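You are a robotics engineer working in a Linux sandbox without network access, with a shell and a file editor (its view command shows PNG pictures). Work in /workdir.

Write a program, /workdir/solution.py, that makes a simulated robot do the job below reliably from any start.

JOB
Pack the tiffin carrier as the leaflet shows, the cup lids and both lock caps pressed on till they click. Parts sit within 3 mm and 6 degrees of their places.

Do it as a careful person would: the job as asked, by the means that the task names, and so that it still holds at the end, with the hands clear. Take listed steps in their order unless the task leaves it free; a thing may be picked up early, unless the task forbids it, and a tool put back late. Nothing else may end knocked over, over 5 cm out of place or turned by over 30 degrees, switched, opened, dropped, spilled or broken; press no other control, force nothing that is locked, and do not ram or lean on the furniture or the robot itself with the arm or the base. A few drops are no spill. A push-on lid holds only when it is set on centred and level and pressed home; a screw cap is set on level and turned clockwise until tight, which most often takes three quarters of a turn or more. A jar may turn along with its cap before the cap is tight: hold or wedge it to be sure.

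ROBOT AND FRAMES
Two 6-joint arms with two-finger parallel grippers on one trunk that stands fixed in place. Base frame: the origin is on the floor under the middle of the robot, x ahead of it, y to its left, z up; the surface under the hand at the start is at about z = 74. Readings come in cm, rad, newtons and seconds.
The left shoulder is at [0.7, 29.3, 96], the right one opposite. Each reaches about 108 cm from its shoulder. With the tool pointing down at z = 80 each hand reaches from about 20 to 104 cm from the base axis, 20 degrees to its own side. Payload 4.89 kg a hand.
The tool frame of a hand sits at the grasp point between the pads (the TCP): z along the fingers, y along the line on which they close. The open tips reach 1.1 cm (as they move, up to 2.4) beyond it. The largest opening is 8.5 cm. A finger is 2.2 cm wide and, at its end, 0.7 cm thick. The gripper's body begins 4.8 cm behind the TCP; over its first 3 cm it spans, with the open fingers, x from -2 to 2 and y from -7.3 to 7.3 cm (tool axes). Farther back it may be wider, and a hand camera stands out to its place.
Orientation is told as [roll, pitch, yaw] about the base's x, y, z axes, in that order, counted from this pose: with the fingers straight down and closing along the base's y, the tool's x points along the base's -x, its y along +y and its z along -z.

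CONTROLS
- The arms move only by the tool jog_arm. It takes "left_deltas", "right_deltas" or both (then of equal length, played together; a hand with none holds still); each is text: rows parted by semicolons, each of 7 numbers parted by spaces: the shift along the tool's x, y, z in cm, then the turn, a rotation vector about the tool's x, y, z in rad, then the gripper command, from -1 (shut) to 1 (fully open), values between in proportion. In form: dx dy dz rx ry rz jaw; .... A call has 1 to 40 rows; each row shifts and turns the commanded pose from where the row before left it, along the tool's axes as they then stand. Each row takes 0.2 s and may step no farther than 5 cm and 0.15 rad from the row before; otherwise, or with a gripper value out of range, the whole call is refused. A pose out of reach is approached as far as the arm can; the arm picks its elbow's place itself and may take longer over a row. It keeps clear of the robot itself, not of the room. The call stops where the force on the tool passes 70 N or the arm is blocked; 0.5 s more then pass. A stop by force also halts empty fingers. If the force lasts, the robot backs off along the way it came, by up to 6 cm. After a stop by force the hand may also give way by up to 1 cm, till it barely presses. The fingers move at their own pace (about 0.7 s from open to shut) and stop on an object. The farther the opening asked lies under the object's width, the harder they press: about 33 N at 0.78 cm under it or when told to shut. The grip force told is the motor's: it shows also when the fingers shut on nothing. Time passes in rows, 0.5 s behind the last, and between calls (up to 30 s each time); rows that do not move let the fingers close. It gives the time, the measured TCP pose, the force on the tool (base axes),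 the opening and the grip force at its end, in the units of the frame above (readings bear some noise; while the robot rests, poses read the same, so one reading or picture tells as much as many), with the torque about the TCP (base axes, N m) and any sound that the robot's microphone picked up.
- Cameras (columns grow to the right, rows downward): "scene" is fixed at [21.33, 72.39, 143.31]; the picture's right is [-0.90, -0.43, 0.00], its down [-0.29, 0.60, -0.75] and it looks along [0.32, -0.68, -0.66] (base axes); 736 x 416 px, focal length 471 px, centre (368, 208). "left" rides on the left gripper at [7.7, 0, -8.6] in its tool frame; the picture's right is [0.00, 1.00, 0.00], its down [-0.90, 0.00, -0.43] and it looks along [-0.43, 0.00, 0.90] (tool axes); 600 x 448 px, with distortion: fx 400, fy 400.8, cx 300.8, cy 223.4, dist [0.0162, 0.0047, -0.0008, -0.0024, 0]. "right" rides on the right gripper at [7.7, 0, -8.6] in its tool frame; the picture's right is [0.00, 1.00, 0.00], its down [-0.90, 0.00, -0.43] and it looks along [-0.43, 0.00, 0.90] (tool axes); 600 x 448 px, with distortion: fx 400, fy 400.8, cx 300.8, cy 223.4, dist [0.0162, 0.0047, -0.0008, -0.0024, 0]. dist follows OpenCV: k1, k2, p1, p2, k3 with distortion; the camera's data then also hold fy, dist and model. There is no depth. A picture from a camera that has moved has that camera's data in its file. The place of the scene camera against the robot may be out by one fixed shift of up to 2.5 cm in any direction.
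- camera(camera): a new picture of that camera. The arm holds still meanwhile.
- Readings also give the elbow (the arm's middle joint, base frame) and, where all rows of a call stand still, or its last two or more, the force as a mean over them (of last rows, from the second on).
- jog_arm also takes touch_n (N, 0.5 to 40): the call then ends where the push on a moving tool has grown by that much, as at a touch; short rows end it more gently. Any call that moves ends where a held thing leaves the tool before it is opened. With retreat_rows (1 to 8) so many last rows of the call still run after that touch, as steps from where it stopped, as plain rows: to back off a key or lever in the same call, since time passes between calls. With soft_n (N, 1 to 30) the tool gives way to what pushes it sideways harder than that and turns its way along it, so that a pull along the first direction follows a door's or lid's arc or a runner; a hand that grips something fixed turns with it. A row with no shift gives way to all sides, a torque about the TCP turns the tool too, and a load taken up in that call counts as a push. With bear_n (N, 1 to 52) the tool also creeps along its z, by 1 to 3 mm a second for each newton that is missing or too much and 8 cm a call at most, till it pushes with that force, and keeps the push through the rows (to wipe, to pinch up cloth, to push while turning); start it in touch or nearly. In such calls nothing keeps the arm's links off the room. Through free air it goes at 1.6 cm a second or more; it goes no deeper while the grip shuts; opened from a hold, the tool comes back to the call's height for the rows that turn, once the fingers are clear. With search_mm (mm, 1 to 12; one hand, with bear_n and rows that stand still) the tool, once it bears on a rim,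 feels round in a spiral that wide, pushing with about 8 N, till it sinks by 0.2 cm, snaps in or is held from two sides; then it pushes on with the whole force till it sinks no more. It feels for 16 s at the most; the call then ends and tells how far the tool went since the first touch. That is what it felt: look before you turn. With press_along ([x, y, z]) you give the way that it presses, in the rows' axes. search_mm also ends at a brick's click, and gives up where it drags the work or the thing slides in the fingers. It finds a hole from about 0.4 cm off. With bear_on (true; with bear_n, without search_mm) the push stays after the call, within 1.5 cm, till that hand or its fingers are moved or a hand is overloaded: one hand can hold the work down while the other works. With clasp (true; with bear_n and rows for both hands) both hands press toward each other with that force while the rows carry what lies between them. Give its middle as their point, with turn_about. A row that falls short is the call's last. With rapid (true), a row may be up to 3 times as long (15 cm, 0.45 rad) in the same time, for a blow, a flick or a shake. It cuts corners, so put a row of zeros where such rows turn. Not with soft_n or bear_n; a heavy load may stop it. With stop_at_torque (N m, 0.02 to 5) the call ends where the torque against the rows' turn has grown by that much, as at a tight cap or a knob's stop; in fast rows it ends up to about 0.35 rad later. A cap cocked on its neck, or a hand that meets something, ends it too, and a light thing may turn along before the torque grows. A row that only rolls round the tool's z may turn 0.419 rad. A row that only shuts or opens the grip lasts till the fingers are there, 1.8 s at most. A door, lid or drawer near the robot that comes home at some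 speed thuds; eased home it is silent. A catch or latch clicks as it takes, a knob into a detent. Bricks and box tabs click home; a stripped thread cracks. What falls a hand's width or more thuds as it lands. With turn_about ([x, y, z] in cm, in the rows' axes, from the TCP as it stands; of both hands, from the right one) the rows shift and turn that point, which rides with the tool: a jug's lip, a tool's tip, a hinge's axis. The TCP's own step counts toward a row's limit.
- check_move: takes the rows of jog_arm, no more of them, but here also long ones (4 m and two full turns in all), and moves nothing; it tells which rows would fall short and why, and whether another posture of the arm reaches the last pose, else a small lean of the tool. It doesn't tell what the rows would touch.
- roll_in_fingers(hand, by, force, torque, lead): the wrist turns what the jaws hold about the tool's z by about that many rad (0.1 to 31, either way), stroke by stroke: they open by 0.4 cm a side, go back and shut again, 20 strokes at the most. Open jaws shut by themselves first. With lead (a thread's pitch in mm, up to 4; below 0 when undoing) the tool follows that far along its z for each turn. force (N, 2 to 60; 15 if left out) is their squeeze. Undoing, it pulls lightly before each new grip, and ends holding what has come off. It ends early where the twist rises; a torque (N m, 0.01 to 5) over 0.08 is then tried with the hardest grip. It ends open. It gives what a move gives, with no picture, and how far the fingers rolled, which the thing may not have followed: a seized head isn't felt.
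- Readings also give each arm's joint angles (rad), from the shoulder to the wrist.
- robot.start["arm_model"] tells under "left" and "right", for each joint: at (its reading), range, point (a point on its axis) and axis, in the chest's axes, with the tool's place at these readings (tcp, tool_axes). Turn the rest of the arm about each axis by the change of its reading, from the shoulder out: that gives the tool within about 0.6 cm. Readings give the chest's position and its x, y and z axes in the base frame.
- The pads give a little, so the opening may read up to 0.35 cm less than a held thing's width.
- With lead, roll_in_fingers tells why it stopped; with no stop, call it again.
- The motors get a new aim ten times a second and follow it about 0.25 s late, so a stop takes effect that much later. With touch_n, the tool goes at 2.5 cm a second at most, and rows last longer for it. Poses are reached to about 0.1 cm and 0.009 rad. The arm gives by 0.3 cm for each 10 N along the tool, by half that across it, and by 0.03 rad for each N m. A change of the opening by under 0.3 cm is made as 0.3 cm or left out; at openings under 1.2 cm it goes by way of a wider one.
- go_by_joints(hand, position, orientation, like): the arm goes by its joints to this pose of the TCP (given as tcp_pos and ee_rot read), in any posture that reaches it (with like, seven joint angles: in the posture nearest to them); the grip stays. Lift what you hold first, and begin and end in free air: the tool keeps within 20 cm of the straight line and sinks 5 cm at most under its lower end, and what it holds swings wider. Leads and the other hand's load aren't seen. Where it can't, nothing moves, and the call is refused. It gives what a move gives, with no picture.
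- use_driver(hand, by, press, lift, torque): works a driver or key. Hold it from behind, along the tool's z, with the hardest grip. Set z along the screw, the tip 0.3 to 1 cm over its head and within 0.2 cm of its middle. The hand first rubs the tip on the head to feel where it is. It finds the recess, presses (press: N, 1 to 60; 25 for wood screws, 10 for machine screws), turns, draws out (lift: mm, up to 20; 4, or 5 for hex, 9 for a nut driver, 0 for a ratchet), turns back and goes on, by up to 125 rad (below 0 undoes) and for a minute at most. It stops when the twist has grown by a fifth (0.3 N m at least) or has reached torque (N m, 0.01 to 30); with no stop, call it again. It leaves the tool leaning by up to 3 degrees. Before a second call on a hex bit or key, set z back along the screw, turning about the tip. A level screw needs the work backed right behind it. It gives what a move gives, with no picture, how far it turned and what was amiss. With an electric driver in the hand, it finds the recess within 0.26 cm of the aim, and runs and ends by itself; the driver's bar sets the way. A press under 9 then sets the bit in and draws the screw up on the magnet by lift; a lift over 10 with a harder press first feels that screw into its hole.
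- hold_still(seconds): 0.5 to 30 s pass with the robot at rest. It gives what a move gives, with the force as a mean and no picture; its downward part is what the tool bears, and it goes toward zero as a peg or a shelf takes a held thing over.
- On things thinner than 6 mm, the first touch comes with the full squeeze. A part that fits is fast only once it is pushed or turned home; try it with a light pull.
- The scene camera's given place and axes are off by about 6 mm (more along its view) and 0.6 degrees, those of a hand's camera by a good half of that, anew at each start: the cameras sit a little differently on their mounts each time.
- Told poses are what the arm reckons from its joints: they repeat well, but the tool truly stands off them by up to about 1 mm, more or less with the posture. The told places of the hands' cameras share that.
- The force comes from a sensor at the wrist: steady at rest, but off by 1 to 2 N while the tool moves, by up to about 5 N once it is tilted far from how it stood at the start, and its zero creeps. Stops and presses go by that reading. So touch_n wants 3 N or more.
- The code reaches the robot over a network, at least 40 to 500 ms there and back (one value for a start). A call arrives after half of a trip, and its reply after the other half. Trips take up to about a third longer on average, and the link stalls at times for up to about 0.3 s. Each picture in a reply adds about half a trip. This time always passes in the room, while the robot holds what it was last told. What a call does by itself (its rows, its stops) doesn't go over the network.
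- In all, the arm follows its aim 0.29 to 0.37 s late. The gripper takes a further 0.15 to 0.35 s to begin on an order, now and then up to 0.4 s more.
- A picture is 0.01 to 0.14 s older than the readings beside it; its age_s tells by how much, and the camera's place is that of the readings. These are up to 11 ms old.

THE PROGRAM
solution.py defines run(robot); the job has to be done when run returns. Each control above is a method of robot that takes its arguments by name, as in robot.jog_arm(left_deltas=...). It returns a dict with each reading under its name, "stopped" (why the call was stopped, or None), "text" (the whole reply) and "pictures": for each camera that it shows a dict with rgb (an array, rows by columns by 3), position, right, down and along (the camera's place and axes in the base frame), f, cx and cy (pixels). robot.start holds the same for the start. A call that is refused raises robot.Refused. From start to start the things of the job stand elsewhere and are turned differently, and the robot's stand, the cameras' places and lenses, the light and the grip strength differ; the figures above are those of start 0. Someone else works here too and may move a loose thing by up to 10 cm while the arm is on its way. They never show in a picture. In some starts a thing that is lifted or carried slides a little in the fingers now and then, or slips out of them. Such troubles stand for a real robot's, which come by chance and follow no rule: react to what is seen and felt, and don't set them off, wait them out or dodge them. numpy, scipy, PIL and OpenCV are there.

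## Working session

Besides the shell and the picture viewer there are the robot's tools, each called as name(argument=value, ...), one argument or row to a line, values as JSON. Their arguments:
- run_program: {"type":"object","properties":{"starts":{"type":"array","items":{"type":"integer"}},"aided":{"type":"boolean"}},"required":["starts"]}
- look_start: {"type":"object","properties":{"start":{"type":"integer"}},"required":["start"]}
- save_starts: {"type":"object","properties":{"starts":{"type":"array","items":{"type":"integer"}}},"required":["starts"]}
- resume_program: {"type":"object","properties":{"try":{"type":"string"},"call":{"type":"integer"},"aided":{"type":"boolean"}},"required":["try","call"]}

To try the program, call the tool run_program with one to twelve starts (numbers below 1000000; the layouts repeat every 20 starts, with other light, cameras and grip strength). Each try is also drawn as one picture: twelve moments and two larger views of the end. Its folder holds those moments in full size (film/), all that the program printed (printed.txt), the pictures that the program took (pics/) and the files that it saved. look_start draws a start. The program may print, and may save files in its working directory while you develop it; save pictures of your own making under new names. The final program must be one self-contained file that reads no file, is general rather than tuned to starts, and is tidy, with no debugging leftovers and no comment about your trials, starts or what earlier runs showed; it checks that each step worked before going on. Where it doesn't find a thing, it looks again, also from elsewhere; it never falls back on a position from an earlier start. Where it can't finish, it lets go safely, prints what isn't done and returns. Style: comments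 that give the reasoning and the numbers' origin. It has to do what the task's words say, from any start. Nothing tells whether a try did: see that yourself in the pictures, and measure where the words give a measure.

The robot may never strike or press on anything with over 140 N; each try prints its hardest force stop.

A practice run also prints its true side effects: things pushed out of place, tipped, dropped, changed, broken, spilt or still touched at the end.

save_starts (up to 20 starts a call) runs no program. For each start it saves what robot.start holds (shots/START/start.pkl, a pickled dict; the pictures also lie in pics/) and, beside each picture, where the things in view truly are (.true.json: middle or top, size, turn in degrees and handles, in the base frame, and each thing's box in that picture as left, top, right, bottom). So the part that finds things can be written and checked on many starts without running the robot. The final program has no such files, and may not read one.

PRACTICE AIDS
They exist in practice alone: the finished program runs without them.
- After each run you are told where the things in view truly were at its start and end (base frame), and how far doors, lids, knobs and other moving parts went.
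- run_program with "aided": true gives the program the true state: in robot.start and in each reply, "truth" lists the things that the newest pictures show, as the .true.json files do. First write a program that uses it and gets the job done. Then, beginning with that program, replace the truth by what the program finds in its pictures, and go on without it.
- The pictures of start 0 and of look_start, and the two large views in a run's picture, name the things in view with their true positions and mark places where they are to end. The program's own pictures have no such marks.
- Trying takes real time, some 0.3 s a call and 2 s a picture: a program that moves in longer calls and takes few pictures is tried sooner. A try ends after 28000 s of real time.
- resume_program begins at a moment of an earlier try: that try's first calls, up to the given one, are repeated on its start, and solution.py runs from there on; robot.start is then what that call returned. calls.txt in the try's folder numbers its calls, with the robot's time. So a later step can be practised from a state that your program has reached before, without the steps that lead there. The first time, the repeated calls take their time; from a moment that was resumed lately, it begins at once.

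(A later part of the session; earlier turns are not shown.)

```bash
cd /workdir; ls; ls runs 2>/dev/null | tail -15; wc -l src/*; cat lg.sh
```

```text
bak
dev
lg.sh
mk.sh
out
pics
runs
shots
solution.py
src
start0
tools
040_start249
040_start251
040_start256
041_start261
041_start262
041_start263
041_start264
041_start265
041_start266
041_start267
041_start268
041_start269
041_start270
041_start276
041_start277
    10 src/00_head.py
    90 src/10_geometry.py
   469 src/20_parts.py
   293 src/30_vision.py
   203 src/40_arm.py
   144 src/50_room.py
   339 src/60_bench.py
   525 src/70_job.py
  2073 total
#!/bin/sh
# lg.sh run start from to
awk -v a=$3 -v b=$4 '{n=substr($1,2)+0} n>=a && n<=b' /workdir/runs/$1_start$2/log.txt | sed -e 's/the force on the tool changed by as much as was asked; the *c* *o*/touch /' -e "s/jog {'touch_n': 4.0} stopped in //" -e 's/ hand)//' -e 's/  */ /g' -e 's/\[ /[/g' -e 's/ \]/]/g' -e 's/ None tcp/ tcp/' -e 's/the commanded pose is now the measured one//' | cut -c1-${5:-170}
```

```bash
cd /workdir; cat src/70_job*
```

```text
# ---------------------------------------------------------------------------- the job

# The leaflet's steps after the frame, in its order, with each part's place in the frame's axes.
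# The frame's plate is 1.3 high, each tier adds 4.7 and has a floor of 0.5.
STEPS = (
    (GREEN_TIER, [shift(z=1.3)]),
    (CUP, [shift(x, y, 1.8) for x, y in CUP_SEATS]),
    (LID, [shift(x, y, 3.8) for x, y in CUP_SEATS]),
    (CREAM_TIER, [shift(z=6.0)]),
    (ROTI, [shift(0, y, 6.5) for y in (-2.5, 2.5)]),
    (PINK_TIER, [shift(z=10.7)]),
    (VADAI, [shift(x, y, 11.2) for x, y in VADAI_SEATS]),
    (COVER, [shift(z=15.3)]),
    (HANDLE, [shift(z=15.3)]),
    (CAP, [shift(x, 0, 17.6) @ inverse(CAP.lying) for x in (-ROD_X, ROD_X)]),
)

FARTHEST = 87  # with the frame farther than this from both shoulders, the planner can't reach every seat

Stance = collections.namedtuple("Stance", "cost tool opening")
Plan = collections.namedtuple("Plan", "cost arm part grasp pick put key")
NO_STANCE = Stance(math.inf, None, None)


class Packer(Bench):

    def __init__(self, robot):
        super().__init__(robot)
        self.failures = collections.Counter()  # by a plan's key, so that a new try goes about it differently
        self.carries = collections.Counter()   # how often each part was put in

    # ---- planning

    def rise(self, kind, place):
        """How far a part has to go straight up from a place before it is free to travel."""
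        if not self.in_carrier(kind, place):
            return 5.0
        return max(5.0, self.frame.pose[2, 3] + ROD_TOP + 0.7 - moved(place, kind.shell)[:, 2].min())

    def stances(self, arm, part, place, plays=None):
        """For each of the kind's grasps, the best way to hold the part at a place and to open by one of these plays."""
        kind, rise = part.kind, self.rise(part.kind, place)
        plays = plays or (kind.play, 0.45, 0.25)
        room = functools.lru_cache(None)(lambda opening: self.room(arm, opening, part))
        stances = []
        for grasp in kind.grasps():
            best = NO_STANCE
            for tool in (place @ spin @ grasp.tool for spin in kind.spins()):
                # Shut, the hand goes straight up or down; level pads bear the weight best.
                shut = room(grasp.width).strain(tool, rise) / 2 + 5 * abs(tool[2, 1])
                for play in plays:
                    cost, opening = shut + 6 * max(0, min(0.6, plays[0]) - play), grasp.width + 2 * play
                    if cost < best.cost:
                        cost += room(opening).strain(tool, rise, backed)
                    if cost < best.cost:
                        best = Stance(cost, tool, opening)
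            stances.append(best)
        return stances

    def puts(self, arm, part, goal):
        """The stances at a seat. Inside a tier the fingers open by little, lest they shove it along its wall."""
        return self.stances(arm, part, raised(goal, part.kind.drop), None if part.kind.threaded else (0.35, 0.25))

    def combine(self, arm, part, picks, puts):
        return min((Plan(grasp.cost + pick.cost + put.cost + 1.5 * self.failures[arm, part, number],
                         arm, part, grasp, pick, put, (arm, part, number))
                    for number, (grasp, pick, put) in enumerate(zip(part.kind.grasps(), picks, puts))),
                   key=lambda plan: plan.cost)

    def plan(self, arms, parts, goal):
        """The cheapest way for one of the arms to carry one of the parts straight to the goal."""
        plans = []
        for arm in arms:
            puts = self.puts(arm, parts[0], goal)
            plans += [self.combine(arm, part, self.stances(arm, part, part.pose), puts) for part in parts]
        return min(plans, key=lambda plan: plan.cost + (plan.arm is not self.carrier_seen_by))

    def pick_cost(self, part):
        return min(grasp.cost + stance.cost for arm in self.arms
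                   for grasp, stance in zip(part.kind.grasps(), self.stances(arm, part, part.pose)))

    def free_places(self, part, way):
        """Places on the board with room for the part, lying in this way, and the fingers; those both arms reach first."""
        kind = part.kind
        half = np.divide(Board.size, 2) - (3.5 if kind in TIERS else kind.radius + 0.5)  # a tier may overhang the edge
        spots = moved(self.board.pose, [(x, y, 1.0) for x in np.arange(-half[0], half[0], 3)
                                        for y in np.arange(-half[1], half[1], 3)])
        berth = circle(ROD_X + 2, middle=self.frame.pose[:2, 3])  # keeps the hand's body off the full carrier
        others = np.vstack([berth] + [other.shell for other in self.parts + self.pins if other is not part])[:, :2]
        for spot in sorted(spots, key=lambda spot: length(spot[:2] - (55, 0))):
            for yaw in range(0, 360 if way % 2 or kind is CAP else kind.spin, 45):
                place = kind.resting(way, spot, yaw)
                room = length(others[:, None] - moved(place, kind.shell[::3])[:, :2], axis=2).min()
                if room > 2.5 and gap_between(place, self.frame.pose) > ROD_X + 2:
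                    yield place

    def plan_relay(self, part, goal):
        """A carry to a free place on the board, from where the part can go to the goal or be righted further."""
        kind, best, best_cost = part.kind, None, math.inf
        now = kind.rest_of(part.pose)[0]
        picks = [self.stances(arm, part, part.pose) for arm in self.arms]
        puts = [self.puts(arm, part, goal) for arm in self.arms]
        # What leans on something may have to be laid down first.
        leans = angle_between(part.pose[:3, 2], kind.levelled(part.pose)[:3, 2]) > 25 and len(kind.rests) > 1
        for way in sorted({kind.righted[now], now, 1 if leans else now}):
            places = (place for place in self.free_places(part, way) if way != now or gap_between(place, part.pose) > 4)
            for tried, place in zip(range(32), places):
                there = [self.stances(arm, part, place) for arm in self.arms]
                onward = puts if way == 0 else [self.stances(arm, part, kind.resting(
                    kind.righted[way], (*place[:2, 3], BOARD), kind.rest_of(place)[1])) for arm in self.arms]
                first, second = (min(map(self.combine, self.arms, [part] * 2, *ends), key=lambda plan: plan.cost)
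                                 for ends in ((picks, there), (there, onward)))
                if first.cost + second.cost < best_cost:
                    best, best_cost = first, first.cost + second.cost
                if best and best_cost - best.grasp.cost < 8 + tried / 2:
                    break
            if best:
                return best
        raise Setback(f"no hand can bring the {kind.name} to its place")

    # ---- picking and placing

    def take_hold(self, plan):
        """Closes the fingers on the part. Gives how far they then have to rise."""
        arm, part, kind = plan.arm, plan.part, plan.part.kind
        hold, rise = inverse(plan.grasp.tool), self.rise(kind, part.pose)
        arm.grip(plan.pick.opening)
        self.travel(arm, backed(plan.pick.tool, rise))
        if rise > 5:
            arm.move(backed(plan.pick.tool, 5), step=2.0)
        # A last look: from here the hand only goes straight down, so little of the arm's error is left.
        place, score = fit(kind, plan.pick.tool @ hold, [arm.shoot()], spread(0.3, 0.3, 0, 0, 0, 2))
        if score < 0.55:
            raise Setback(f"the {kind.name} is no longer under the hand")
        part.pose, tool = place, place @ plan.grasp.tool
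        arm.move(backed(tool, 4.5), step=1.0)
        try:
            if arm.feel_to(tool) > 0.3:
                raise Setback(f"the fingers met something on their way to the {kind.name}")
            if not arm.close_on(kind, plan.grasp.width):
                raise Setback(f"the fingers did not get hold of the {kind.name}")
        except Setback:
            self.let_go(arm, plan.pick.opening, rise)
            raise
        arm.load, arm.hold = part, hold
        return rise

    def pick(self, plan):
        arm, part = plan.arm, plan.part
        rise = self.take_hold(plan)
        if part.kind is HANDLE and not self.pins:
            self.pins = [Part(Pins(), part.pose)]
        arm.move(raised(part.pose @ plan.grasp.tool, rise), step=1.0)
        if part.kind.soft:  # so light a grip may have left it behind unfelt
            self.check_hold(arm)

    def let_go(self, arm, opening, rise):
        if arm.load:
            arm.load.pose, arm.load = arm.aim @ arm.hold, None
        arm.grip(opening)
        arm.follow(arm.path_to(backed(arm.aim, 3), 0.6))
        arm.move(backed(arm.aim, rise - 3), step=2.0)

    def check_hold(self, arm):
        """Sees how the part sits in the fingers, where it may have slid. Gives the picture."""
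        shot, kind = arm.shoot(), arm.load.kind
        pads = upright(moved(shot.tool, (0, moved(arm.hold, kind.middle)[1], tip_reach(arm.width) - 0.8)),
                       yaw_of(shot.tool @ turn("z", 90)) - 90)

        def slid(slack):
            guesses = [raised(pads @ turn("y", swing) @ inverse(pads) @ shot.tool @ arm.hold, -down)
                       for down in (0, 0.5, 1.0) for swing in {-slack[4], 0, slack[4]}]
            return best_fit(kind, guesses, [shot], spread(*slack), 3, (24, 14, 8, 5, 3, 2), pads)

        # One picture tells a tilt only to some degrees, and a like part behind can mimic one,
        # so a tilt has to fit well and clearly better than none.
        place, score = slid(np.multiply(kind.slack, (1, 1, 1, 0, 0, 1)))
        tilted, tilted_score = slid(kind.slack)
        if tilted_score > max(score + 0.1, 0.7):
            place, score = tilted, tilted_score
        if score < 0.35:
            if arm.holds(kind):
                raise Setback(f"the {kind.name} is not seen in the fingers")
            raise Slipped(f"the {kind.name} is not in the fingers")
        arm.hold = inverse(shot.tool) @ place
        shot.hide(moved(place, kind.body))
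        return shot

    def hover(self, arm, seat, rise):
        """Holds the load straight over a seat in the carrier, by what the pictures there show of both."""
        for _ in range(3):
            tool = raised(self.frame.pose @ seat @ inverse(arm.hold), rise)
            self.travel(arm, tool) if gap_between(tool, arm.aim) > 3 else arm.move(tool, step=1.5)
            shot = self.check_hold(arm)
            # A carrier that is elsewhere gives under 0.4. The cover may hide it altogether, and
            # then its place as measured before the pick has to do.
            if (self.fit_carrier([shot], spread(0.15, 0.15, 0, 0, 0, 0.7)) < 0.42
                    and Match(shot, Carrier(self.packed), self.frame.pose, 3).enough_shown):
                raise Setback("the carrier is not seen under the hand")
            off = untwist(inverse(arm.aim) @ raised(self.frame.pose @ seat @ inverse(arm.hold), rise))
            if length(off[:3]) < 0.4 and length(off[3:]) < 0.06:
                return

    def put_in(self, plan):
        arm, kind = plan.arm, plan.part.kind
        seat = inverse(self.frame.pose) @ plan.put.tool @ inverse(plan.grasp.tool)
        high = self.rise(kind, self.frame.pose @ seat)
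        low = high if kind.threaded else min(high, 5.5)
        # A cup has only 1.1 mm of play in its ring; where it meets the ring, it is tried all round.
        for nudge in [(0, 0, 0)] * 2 + list(circle(0.3 if kind.threaded else 0.15, count=6)[[0, 3, 1, 4, 2, 5]]):
            self.hover(arm, seat, low)
            tool = shift(*nudge) @ self.frame.pose @ seat @ inverse(arm.hold)
            arm.move(raised(tool, low - 0.1), step=1.0)
            if self.lower(arm, tool, seat):
                self.let_go(arm, plan.put.opening, high)
                return
            arm.move(raised(tool, low), step=0.7)
        raise Setback(f"the {kind.name} does not go into its place")

    @staticmethod
    def lower(arm, tool, seat):
        """Takes the load down to its seat. False where something stops it on the way."""
        kind = arm.load.kind
        deeper = 0.0 if kind.drop else 0.3  # what is set down by touch is aimed a little into its seat
        if kind.eye is None:
            # A ring stops a cup 7 mm too high, a rim a lid 10 mm. An unpressed lid rests up to 5 mm high.
            return arm.feel_to(raised(tool, -deeper)) < (0.38 if kind.drop else deeper + 0.56)
        # Slowly over the rods' pointed tips. Once 3 mm of them are in, a firmer push lets them guide it.
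        left = arm.feel_to(raised(tool, ROD_TOP - 0.9 - moved(seat, kind.eye)[2]))
        if kind is CAP and 0 < left < 0.85:
            # The narrow bore catches on the tip when it is 1 mm off. Stirred by as much, it slides on.
            arm.bear([shift(*point) @ arm.aim for point in 2 * list(circle(0.1, count=8))], 6, (0, 0, -1))
            arm.ease_off(0.3)
            return arm.aim[2, 3] < tool[2, 3] + 0.55
        return left < 0.65 and arm.feel_to(raised(tool, -deeper), 6.0) < deeper + 0.75

    def put_down(self, arm, place, opening):
        """Sets the load down by touch at a pose of it on the board, or where it was taken."""
        rise = self.rise(arm.load.kind, place)
        self.travel(arm, raised(place @ inverse(arm.hold), rise))
        try:
            self.check_hold(arm)
        except Slipped:
            raise
        except Setback:
            pass  # set down by touch, it comes to no harm wherever it is in the fingers
        tool = place @ inverse(arm.hold)
        arm.move(raised(tool, rise - 0.1), step=1.0)
        arm.feel_to(raised(tool, -0.15 if arm.load.kind.soft else -0.3))
        self.let_go(arm, opening, rise)

    def unload(self, arm, opening):
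        """Frees the hand: back where the load was taken, else at a free place, else straight down."""
        room = self.room(arm, opening, arm.load)
        places = self.free_places(arm.load, arm.load.kind.rest_of(arm.load.pose)[0])
        elsewhere = (place for place in itertools.islice(places, 60) if room.strain(place @ inverse(arm.hold), 5) < 5)
        for place in itertools.chain([arm.load.pose], itertools.islice(elsewhere, 3)):
            try:
                return self.put_down(arm, place, opening)
            except Slipped:
                raise
            except Setback:
                if not arm.load:
                    raise
        height = moved(arm.aim @ arm.hold, arm.load.kind.body)[:, 2].min() - TABLE
        arm.feel_to(raised(arm.aim, -height))
        self.let_go(arm, opening, max(5, height))

    def carry(self, plan):
        arm, part = plan.arm, plan.part
        goal = plan.put.tool @ inverse(plan.grasp.tool)
        try:
            try:
                self.pick(plan)
                if self.in_carrier(part.kind, goal):
                    self.put_in(plan)
                    self.carries[part] += 1
                else:
                    self.put_down(arm, goal, plan.put.opening)
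            except Setback as trouble:
                self.failures[plan.key] += 1
                if arm.load and not isinstance(trouble, Slipped):
                    self.unload(arm, plan.pick.opening)
                raise
        except Slipped:
            place = part.kind.levelled(arm.aim @ arm.hold)
            floor = goal[2, 3] - part.kind.drop if self.in_carrier(part.kind, place) else BOARD
            self.let_go(arm, plan.grasp.width + 0.5, max(5, BOARD + ROD_TOP + 3 - arm.aim[2, 3]))
            part.pose = raised(place, floor - place[2, 3])
            self.find(arm, part)  # before anything else, or a hand might run into it
            raise

    # ---- checking and pressing

    def goals(self, kind, seat):
        """Where a part belongs. Food has one place by the frame and one by its tier as that really sits."""
        if kind.threaded:
            return [self.frame.pose @ seat]
        tier = [part for part in self.packed if part.kind in TIERS][-1]
        in_tier = tier.pose @ raised(seat, -tier.seat[2, 3])
        if kind is LID:
            cup = min((part for part in self.packed if part.kind is CUP), key=lambda cup: gap_between(cup.pose, in_tier))
            in_tier[:2, 3] = cup.pose[:2, 3]
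        return [in_tier, self.frame.pose @ seat] if kind in (ROTI, VADAI) else [in_tier]

    def goal(self, kind, seat):
        """Half way between the part's places."""
        goals = self.goals(kind, seat)
        return goals[0] @ twist(untwist(inverse(goals[0]) @ goals[-1]) / 2)

    def sits(self, part, seat):
        """Whether a part, as last measured, is at its place: within 3 mm and 6 degrees, less a margin."""
        kind, goal = part.kind, self.goal(part.kind, seat)
        aside = max(length((part.middle - moved(place, kind.middle))[:2]) for place in self.goals(kind, seat))
        swing = min(math.degrees(length(untwist(inverse(goal @ spin) @ part.pose)[3:])) for spin in kind.spins())
        if kind is CAP:  # till it is pressed, it may lean on its rod by twice as much
            swing = angle_between(part.pose[:3, 0], goal[:3, 0]) / 2
        elif kind is VADAI:  # down in its ring it can only lie flat, and its outline hardly tells a tilt
            swing = 0
        elif kind.spin < 180:
            swing = angle_between(part.pose[:3, 2], goal[:3, 2])
        if swing > 5 or abs(part.middle - moved(goal, kind.middle))[2] > 0.4:
            return False
        if kind.threaded:  # so near, only the rods or the rim can hold it at this height; the frame may have given a little
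            return aside < (0.5 if kind is COVER else 0.9)
        # The measure scatters by 0.35 mm. Its margin is given up only where setting the part anew can't help.
        return aside < 0.23 or aside < 0.31 and (
            kind in (CUP, LID) or self.carries[part] > 3 or self.plan(self.arms, [part], goal).cost > TOO_HARD)

    def check(self, arm, part, seat):
        shots = self.find(arm, part)
        if not self.in_carrier(part.kind, part.pose):
            return False
        if not part.kind.threaded:
            self.fit_carrier(shots, spread(0.3, 0.3, 0.3, 0, 0, 2))
        return self.sits(part, seat)

    def press_stance(self, arm, part, top, opening, rise):
        room, best = self.room(arm, opening, part), NO_STANCE
        for yaw, lean in itertools.product(range(0, 360, 15), range(-24, 25, 6)):
            tool = shift(*top) @ turn("z", yaw) @ edge_pinch((0, 0, 0), opening, lean)
            cost = abs(lean) / 4 + 3 * (lean != 0)  # flat fingertips keep it level
            if cost < best.cost:
                cost += room.strain(tool, rise)
            if cost < best.cost:
                best = Stance(cost, tool, opening)
        return best

    def reach_over(self, arm, part, top, opening, rise):
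        """Brings fingertips to 12 mm over a point on a part. Gives their arm and its tool's pose at the point."""
        stances = {other: self.press_stance(other, part, top, opening, rise) for other in self.arms}
        arm = min(stances, key=lambda other: stances[other].cost + 2 * (other is not arm) + self.failures[other, part])
        self.failures[arm, part] += 1
        tool = stances[arm].tool
        if tool is None:
            raise Setback(f"no hand can press on the {part.kind.name}")
        arm.grip(opening)
        self.travel(arm, raised(tool, rise))
        arm.move(raised(tool, 1.2), step=1.5)
        return arm, tool

    def coax(self, arm, part, goal):
        """Drags a part that lies askew in a tier toward its place, by fingertips that rest on it."""
        way, rise = (moved(goal, part.kind.middle) - part.middle) * (1, 1, 0), self.rise(part.kind, part.pose)
        arm, tool = self.reach_over(arm, part, (*part.middle[:2], part.shell[:, 2].max()), 2.0, rise)
        if arm.feel_to(raised(tool, -1.5), 3.0):
            arm.bear(arm.path_to(shift(*unit(way) * min(1.5, length(way))) @ arm.aim, 0.1), 3, (0, 0, -1))
        arm.ease_off(rise)

    def press(self, arm, part):
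        """Presses a lid or a cap with the fingertips, harder and harder, till it clicks."""
        if part.kind is LID:
            top, opening, rise, push = part.middle + (0, 0, 0.8), 2.0, self.rise(LID, part.pose), np.array([0, 0, -1.0])
        else:  # the rods stand outside the frame's foot, so the push aims inward or it would tip the frame
            top, opening, rise = part.middle + (0, 0, 1.05), 0.0, 2.0
            push = unit((0, 0, -1) + 0.15 * unit((self.frame.pose[:3, 3] - top) * (1, 1, 0)))
        arm, tool = self.reach_over(arm, part, top, opening, rise)
        arm.clicked = False
        if 0 < arm.feel_to(raised(tool, -0.6)) < 1.1:
            # Under a fingertip's edge a cap cocks on its rod. Rocked by 2.5 mm, it passes through level.
            touch, sideways = arm.aim, tool[:3, 0] * (1, 1, 0) * 0.25 * (abs(tool[2, 0]) > 0.05)
            rocking = [shift(*sideways * math.sin(angle)) @ touch for angle in np.linspace(0, 2 * math.pi, 17)]
            for force, rows in itertools.product((14, 24, 34, 43, 52), ([touch] * 6, rocking)):
                if not arm.clicked and (rows is not rocking or sideways.any()):
                    arm.bear(rows, force, push)
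        arm.ease_off(3.5)  # the arm has given by up to 2.5 cm
        arm.shoot()
        arm.move(raised(tool, rise), step=2.0)
        if not arm.clicked:
            raise Setback(f"the {part.kind.name} did not click")

    # ---- the steps

    @staticmethod
    def overhangs(part, shell, height, inset):
        """Whether a part reaches in over another's outline by this much, above a height."""
        hull = cv2.convexHull(shell[:, :2].astype(np.float32))
        return any(cv2.pointPolygonTest(hull, (x, y), True) > inset for x, y, z in part.shell.tolist() if z > height)

    def gets_hemmed_in(self, part):
        """Whether a part that stands by the bare frame will be hard to take once the tiers are stacked on that."""
        if len(self.packed) > 1 or length(part.shell[:, :2] - self.frame.pose[:2, 3], axis=1).min() > ROD_X + 5:
            return False
        earlier = itertools.takewhile(lambda step: step[0] is not part.kind, STEPS)
        self.to_come = [Part(kind, self.frame.pose @ seats[0]) for kind, seats in earlier if kind in TIERS]
        cost, self.to_come = self.pick_cost(part), []
        return cost > max(10, self.pick_cost(part) + 3)

    def make_way(self, arm, part, goal):
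        """Sets aside the loose parts that a part would hit on its way up or down. Gives whether there were any."""
        others = [(other, seats[0]) for kind, seats in STEPS if kind is not part.kind for other in self.loose(kind)]
        for other, seat in others:
            if (self.overhangs(other, moved(goal, part.kind.shell), goal[2, 3], -0.3)
                    or self.overhangs(other, part.shell, part.middle[2] + 0.6, 0.2) or self.gets_hemmed_in(other)):
                self.find(arm, other)
                self.carry(self.plan_relay(other, self.frame.pose @ seat))
                return True
        return False

    def draw_near(self, arm, tier):
        """Slides the carrier nearer by its first tier, if it stands too far off to be filled. Gives whether it did."""
        def excess(step):
            return min(length((self.frame.pose[:3, 3] + step - at)[:2]) for at in SHOULDERS.values()) - FARTHEST

        if excess(0) < 0:
            return False
        plan = self.plan([arm], [tier], tier.pose)
        if plan.cost > TOO_HARD:
            return False
        moving = np.vstack([self.frame.shell, tier.shell, circle(2, middle=plan.pick.tool[:2, 3])])
        others = KDTree(np.vstack([part.shell for part in self.parts if part not in (tier, self.frame)])[:, :2])
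        free = [step for way in circle(0.5, count=24) for step in itertools.takewhile(
            lambda step: others.query((moving + step)[:, :2])[0].min() > 1, np.outer(range(1, 21), way))]
        step = min(free + [np.zeros(3)], key=lambda step: length(step) + 4 * max(0, excess(step) + 1.5))
        if length(step) < 1:
            return False
        rise = self.take_hold(plan)
        try:
            arm.feel_to(shift(*step) @ arm.aim, 12.0)  # it slides at 3 N
        finally:
            self.set_carrier(arm.aim @ arm.hold @ inverse(tier.pose) @ self.frame.pose)
            self.let_go(arm, plan.pick.opening, rise)
        return True

    def attempt(self, kind, seat):
        """One try at filling a seat. False where it only brought the part within reach."""
        self.search(kind)
        # A part that lies amiss in the carrier is in the way of any other, and a wide one hides the carrier.
        amiss = [part for part in self.loose(kind) if self.in_carrier(kind, part.pose)]
        hidden = amiss and kind in (*TIERS, COVER)
        cost, arm, part, *_ = self.plan(self.arms, amiss or self.loose(kind), self.goal(kind, seat))
        if cost > TOO_HARD:  # perhaps only by the rough pose, so the nearer arm takes a close look
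            arm = self.arms[int(part.pose[1, 3] < 0)]
        elif self.carrier_seen_by is not arm and not hidden:
            self.find_carrier(arm)
        if not self.check(arm, part, seat):
            goal = self.goal(kind, seat)
            if self.make_way(arm, part, goal):
                return False
            plan = self.plan([arm], [part], goal)
            if plan.cost > TOO_HARD or self.carrier_seen_by is not arm:
                if amiss and not kind.threaded and self.pick_cost(part) == math.inf:
                    self.coax(arm, part, goal)
                elif hidden or self.plan(self.arms, [part], goal).cost > TOO_HARD:
                    self.carry(self.plan_relay(part, goal))
                return False
            self.carry(plan)
            if not self.check(arm, part, seat):
                raise Setback(f"the {kind.name} does not sit right")
        if kind is GREEN_TIER and self.draw_near(arm, part):
            return False
        if kind in (LID, CAP):
            self.press(arm, part)
        if kind in TIERS:
            seat = self.seat_on_rods(arm, part, seat)
        elif kind in (COVER, HANDLE):  # from now on they are what shows of the carrier
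            self.set_carrier(shift(*(part.pose[:2, 3] - self.frame.pose[:2, 3])) @ self.frame.pose)
        part.seat = seat if kind.threaded else inverse(self.frame.pose) @ part.pose
        part.pose = self.frame.pose @ part.seat
        self.packed.append(part)
        return True

    def fill(self, kind, seat):
        patience = 16
        while patience > 0:
            try:
                if self.attempt(kind, seat):
                    return
            except Setback as trouble:
                print(f"Trying again: {trouble}.")
                self.carrier_seen_by = None
            patience -= 6 if self.missing(kind) else 1  # the whole table has then been searched in vain
        raise Setback(f"the {kind.name} could not be packed")

    def recheck(self, kind, seats):
        """Goes over the food that went in first once more, as a later piece may have pushed it aside."""
        for part, seat in zip([part for part in self.packed if part.kind is kind], seats[:-1]):
            self.packed.remove(part)
            part.seat = None
            self.fill(kind, seat)

    def stand_clear(self):
        for arm in self.arms:
            try:
                self.park(arm)
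            except Setback as trouble:
                print(f"Not parked: {trouble}.")


def run(robot):
    packer = Packer(robot)
    try:
        packer.survey()
        for kind, seats in STEPS:
            for seat in seats:
                packer.fill(kind, seat)
            if kind in (ROTI, VADAI):
                packer.recheck(kind, seats)
        print("The tiffin carrier is packed.")
    except Setback as trouble:
        done = collections.Counter(part.kind for part in packer.packed)
        left = [f"{kind.count - done[kind]} {kind.name}" for kind, _ in STEPS if done[kind] < kind.count]
        print(f"Giving up: {trouble}. Not packed: {', '.join(left)}.")
    packer.stand_clear()
```

```bash
cd /workdir; grep -n "Trying\|Giving" runs/041_start262/log.txt | cut -c1-160 | head -30; wc -l runs/041_start262/log.txt; cat dev/trace.py
```

```text
334 runs/041_start262/log.txt


# ---- dev tail
import pickle,time,traceback
np.set_printoptions(suppress=True,precision=2,linewidth=200)
REC=[];LOGF=open('log.txt','w');STATE=dict(n=0,t=0,truth=[])
def log(*a): print(f"[{STATE['n']} {STATE['t']:.0f}s]",*a,file=LOGF,flush=True)
class Proxy:
    def __init__(s,r): s._r=r;s.start=r.start;s.Refused=r.Refused
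    def __getattr__(s,name):
        f=getattr(s._r,name)
        def g(**k):
            STATE['n']+=1;r=f(**k);STATE['t']=r.get('t',STATE['t'])
            if name=='camera': STATE['truth']=r.get('truth') or [];STATE['cam']=STATE['n']
            side='left' if 'left_deltas' in k else 'right'
            if r.get('stopped') or r.get('heard') or 'bear_n' in k: log('   jog',{a:b for a,b in k.items() if a in('touch_n','bear_n')},str(r.get('stopped'))[:90],r.get('heard'),'tcp',r.get(side+'_tcp_pos'),'F',r.get(side+'_contact_force'),'w',r.get(side+'_gripper_width'))
            return r
        return g
TN={'frame':'frame','green tier':'green','cream tier':'cream','pink tier':'pink','dhal cup':'dhal','cup lid':'lid','roti parcel':'roti','vadai':'vadai','cover':'cover','handle':'handle','lock cap':'cap'}
def terr(kind,P):
    m=moved(P,kind.middle) if kind is not FRAME else moved(P,(0,0,9.45));c=[t for t in STATE['truth'] if TN[kind.name] in t['name']]
    if not c: return ''
    t=min(c,key=lambda t:length(m-t['centre']));return f"err{m-t['centre']} tilt {tilt_of(P):.0f}/{t['tilt']}"+(f" dyaw {(yaw_of(P)-t['yaw']+45)%90-45:.1f}" if kind.spin==180 else '')
def vec(T): v=untwist(T);return f"{v[:3]}{np.round(np.degrees(v[3:]),1)}"
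_shoot=Arm.shoot
def shoot(self):
    s=_shoot(self);b=STATE['b']
    REC.append(dict(n=STATE['cam'],side=self.side,told=s.told,mount=self.mount.copy(),correction=self.correction,width=self.reading('gripper_width'),load=self.load and self.load.kind.name,hold=self.hold,truth=STATE['truth'],
      parts=[(p.kind.name,p.pose,p.seat) for p in b.parts],packed=[b.parts.index(p) for p in b.packed],where=[f.name for f in traceback.extract_stack()][-6:-1]))
    return s
Arm.shoot=shoot
def wrap(cls,name,before=None,after=None):
    f=getattr(cls,name)
    def g(self,*a,**k):
        x=before(self,*a,**k) if before else None
        try: r=f(self,*a,**k)
        except Setback as e: log('  !',name,e);raise
        if after: after(self,r,x,*a,**k)
        return r
    setattr(cls,name,g)
_agree=agreement
def agreement(m,within=1.5): STATE['score']=_agree(m,within);STATE['share']=sum(len(x.points) for x in m);return STATE['score']
wrap(Packer,'attempt',lambda s,k,seat: log('ATTEMPT',k.name,seat[:3,3]))
wrap(Packer,'carry',lambda s,p: log(' carry',p.arm.side,f'cost {p.cost:.1f} g{p.grasp.cost:.1f} pick {p.pick.cost:.1f}/{p.pick.opening:.2f} put {p.put.cost:.1f}/{p.put.opening:.2f} lean {angle_between(p.pick.tool[:3,2],(0,0,-1)):.0f},{angle_between(p.put.tool[:3,2],(0,0,-1)):.0f}','to',(p.put.tool@inverse(p.grasp.tool))[:3,3]))
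wrap(Packer,'pick',None,lambda s,r,x,p: log('  picked w',p.arm.reading('gripper_width'),'gf',p.arm.reading('gripper_force')))
wrap(Packer,'check_hold',lambda s,a:a.hold,lambda s,r,x,a: log('  hold',vec(pose(position=-(x@shift(*a.load.kind.middle))[:3,3])@a.hold@inverse(x)@pose(position=(x@shift(*a.load.kind.middle))[:3,3])),'sc %.2f'%_agree([Match(Shot0(r),a.load.kind,r.tool@a.hold,3)]),'was',terr(a.load.kind,r.tool@x),'now',terr(a.load.kind,r.tool@a.hold)))
def Shot0(s):
    import copy;c=copy.copy(s);c.load=None;return c
wrap(Packer,'fit_carrier',lambda s,*a:s.frame.pose,lambda s,r,x,*a: log('  carrier','sc %.2f n %d'%(STATE['score'],STATE['share']),'d',s.frame.pose[:3,3]-x[:3,3],'%.1f'%(yaw_of(s.frame.pose)-yaw_of(x)),terr(FRAME,s.frame.pose)))
wrap(Packer,'measure',None,lambda s,r,x,p,shots: log('  measure',p.kind.name,None if r is None else f'{moved(r,p.kind.middle)} sc {_agree([Match(q,p.kind,r,3) for q in shots]):.2f} tilt {tilt_of(r):.0f} '+terr(p.kind,r)))
wrap(Packer,'sits',None,lambda s,r,x,p,seat: log('  sits',r,moved(inverse(s.frame.pose),p.middle)-moved(seat,p.kind.middle)))
wrap(Arm,'feel_to',None,lambda s,r,x,*a: r and log('   left %.2f'%r))
wrap(Packer,'search',lambda s,k,*a: s.missing(k) and log(' search',k.name))
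wrap(Arm,'holds',None,lambda s,r,x,k: (k.soft or not r) and log('   holds',r,'asked %.2f'%s.opening,s.reading('gripper_width'),s.reading('gripper_force')))
for _n in('coax','press','unload','put_down','find_carrier','plan_relay'): wrap(Packer,_n,lambda s,*a,_n=_n: log(' ',_n))
_init=Packer.__init__
def init(self,robot): STATE['b']=self;_init(self,robot)
Packer.__init__=init
_run=run
def run(robot):
    t0=time.time()
    try: _run(Proxy(robot))
    except Exception as e: log(traceback.format_exc());print('CRASH',repr(e)[:100])
    finally:
        b=STATE['b'];pickle.dump(dict(rec=REC,board=b.board.pose,leaflet=[l.pose for l in b.leaflet]),open('rec.pkl','wb'));log('real',round(time.time()-t0))
def _tt(n):
    c=[t for t in STATE['truth'] if n in t['name']];return np.array(c[0]['centre']) if c else np.full(3,np.nan)
wrap(Packer,'seat_on_rods',None,lambda s,r,x,arm,tier,seat: log('  rods sc %.2f'%STATE['score'],'off',s.frame.pose[:2,:2]@r[:2,3],'%.1f'%yaw_of(r),'true',(_tt(TN[tier.kind.name])-_tt('frame'))[:2]))
```

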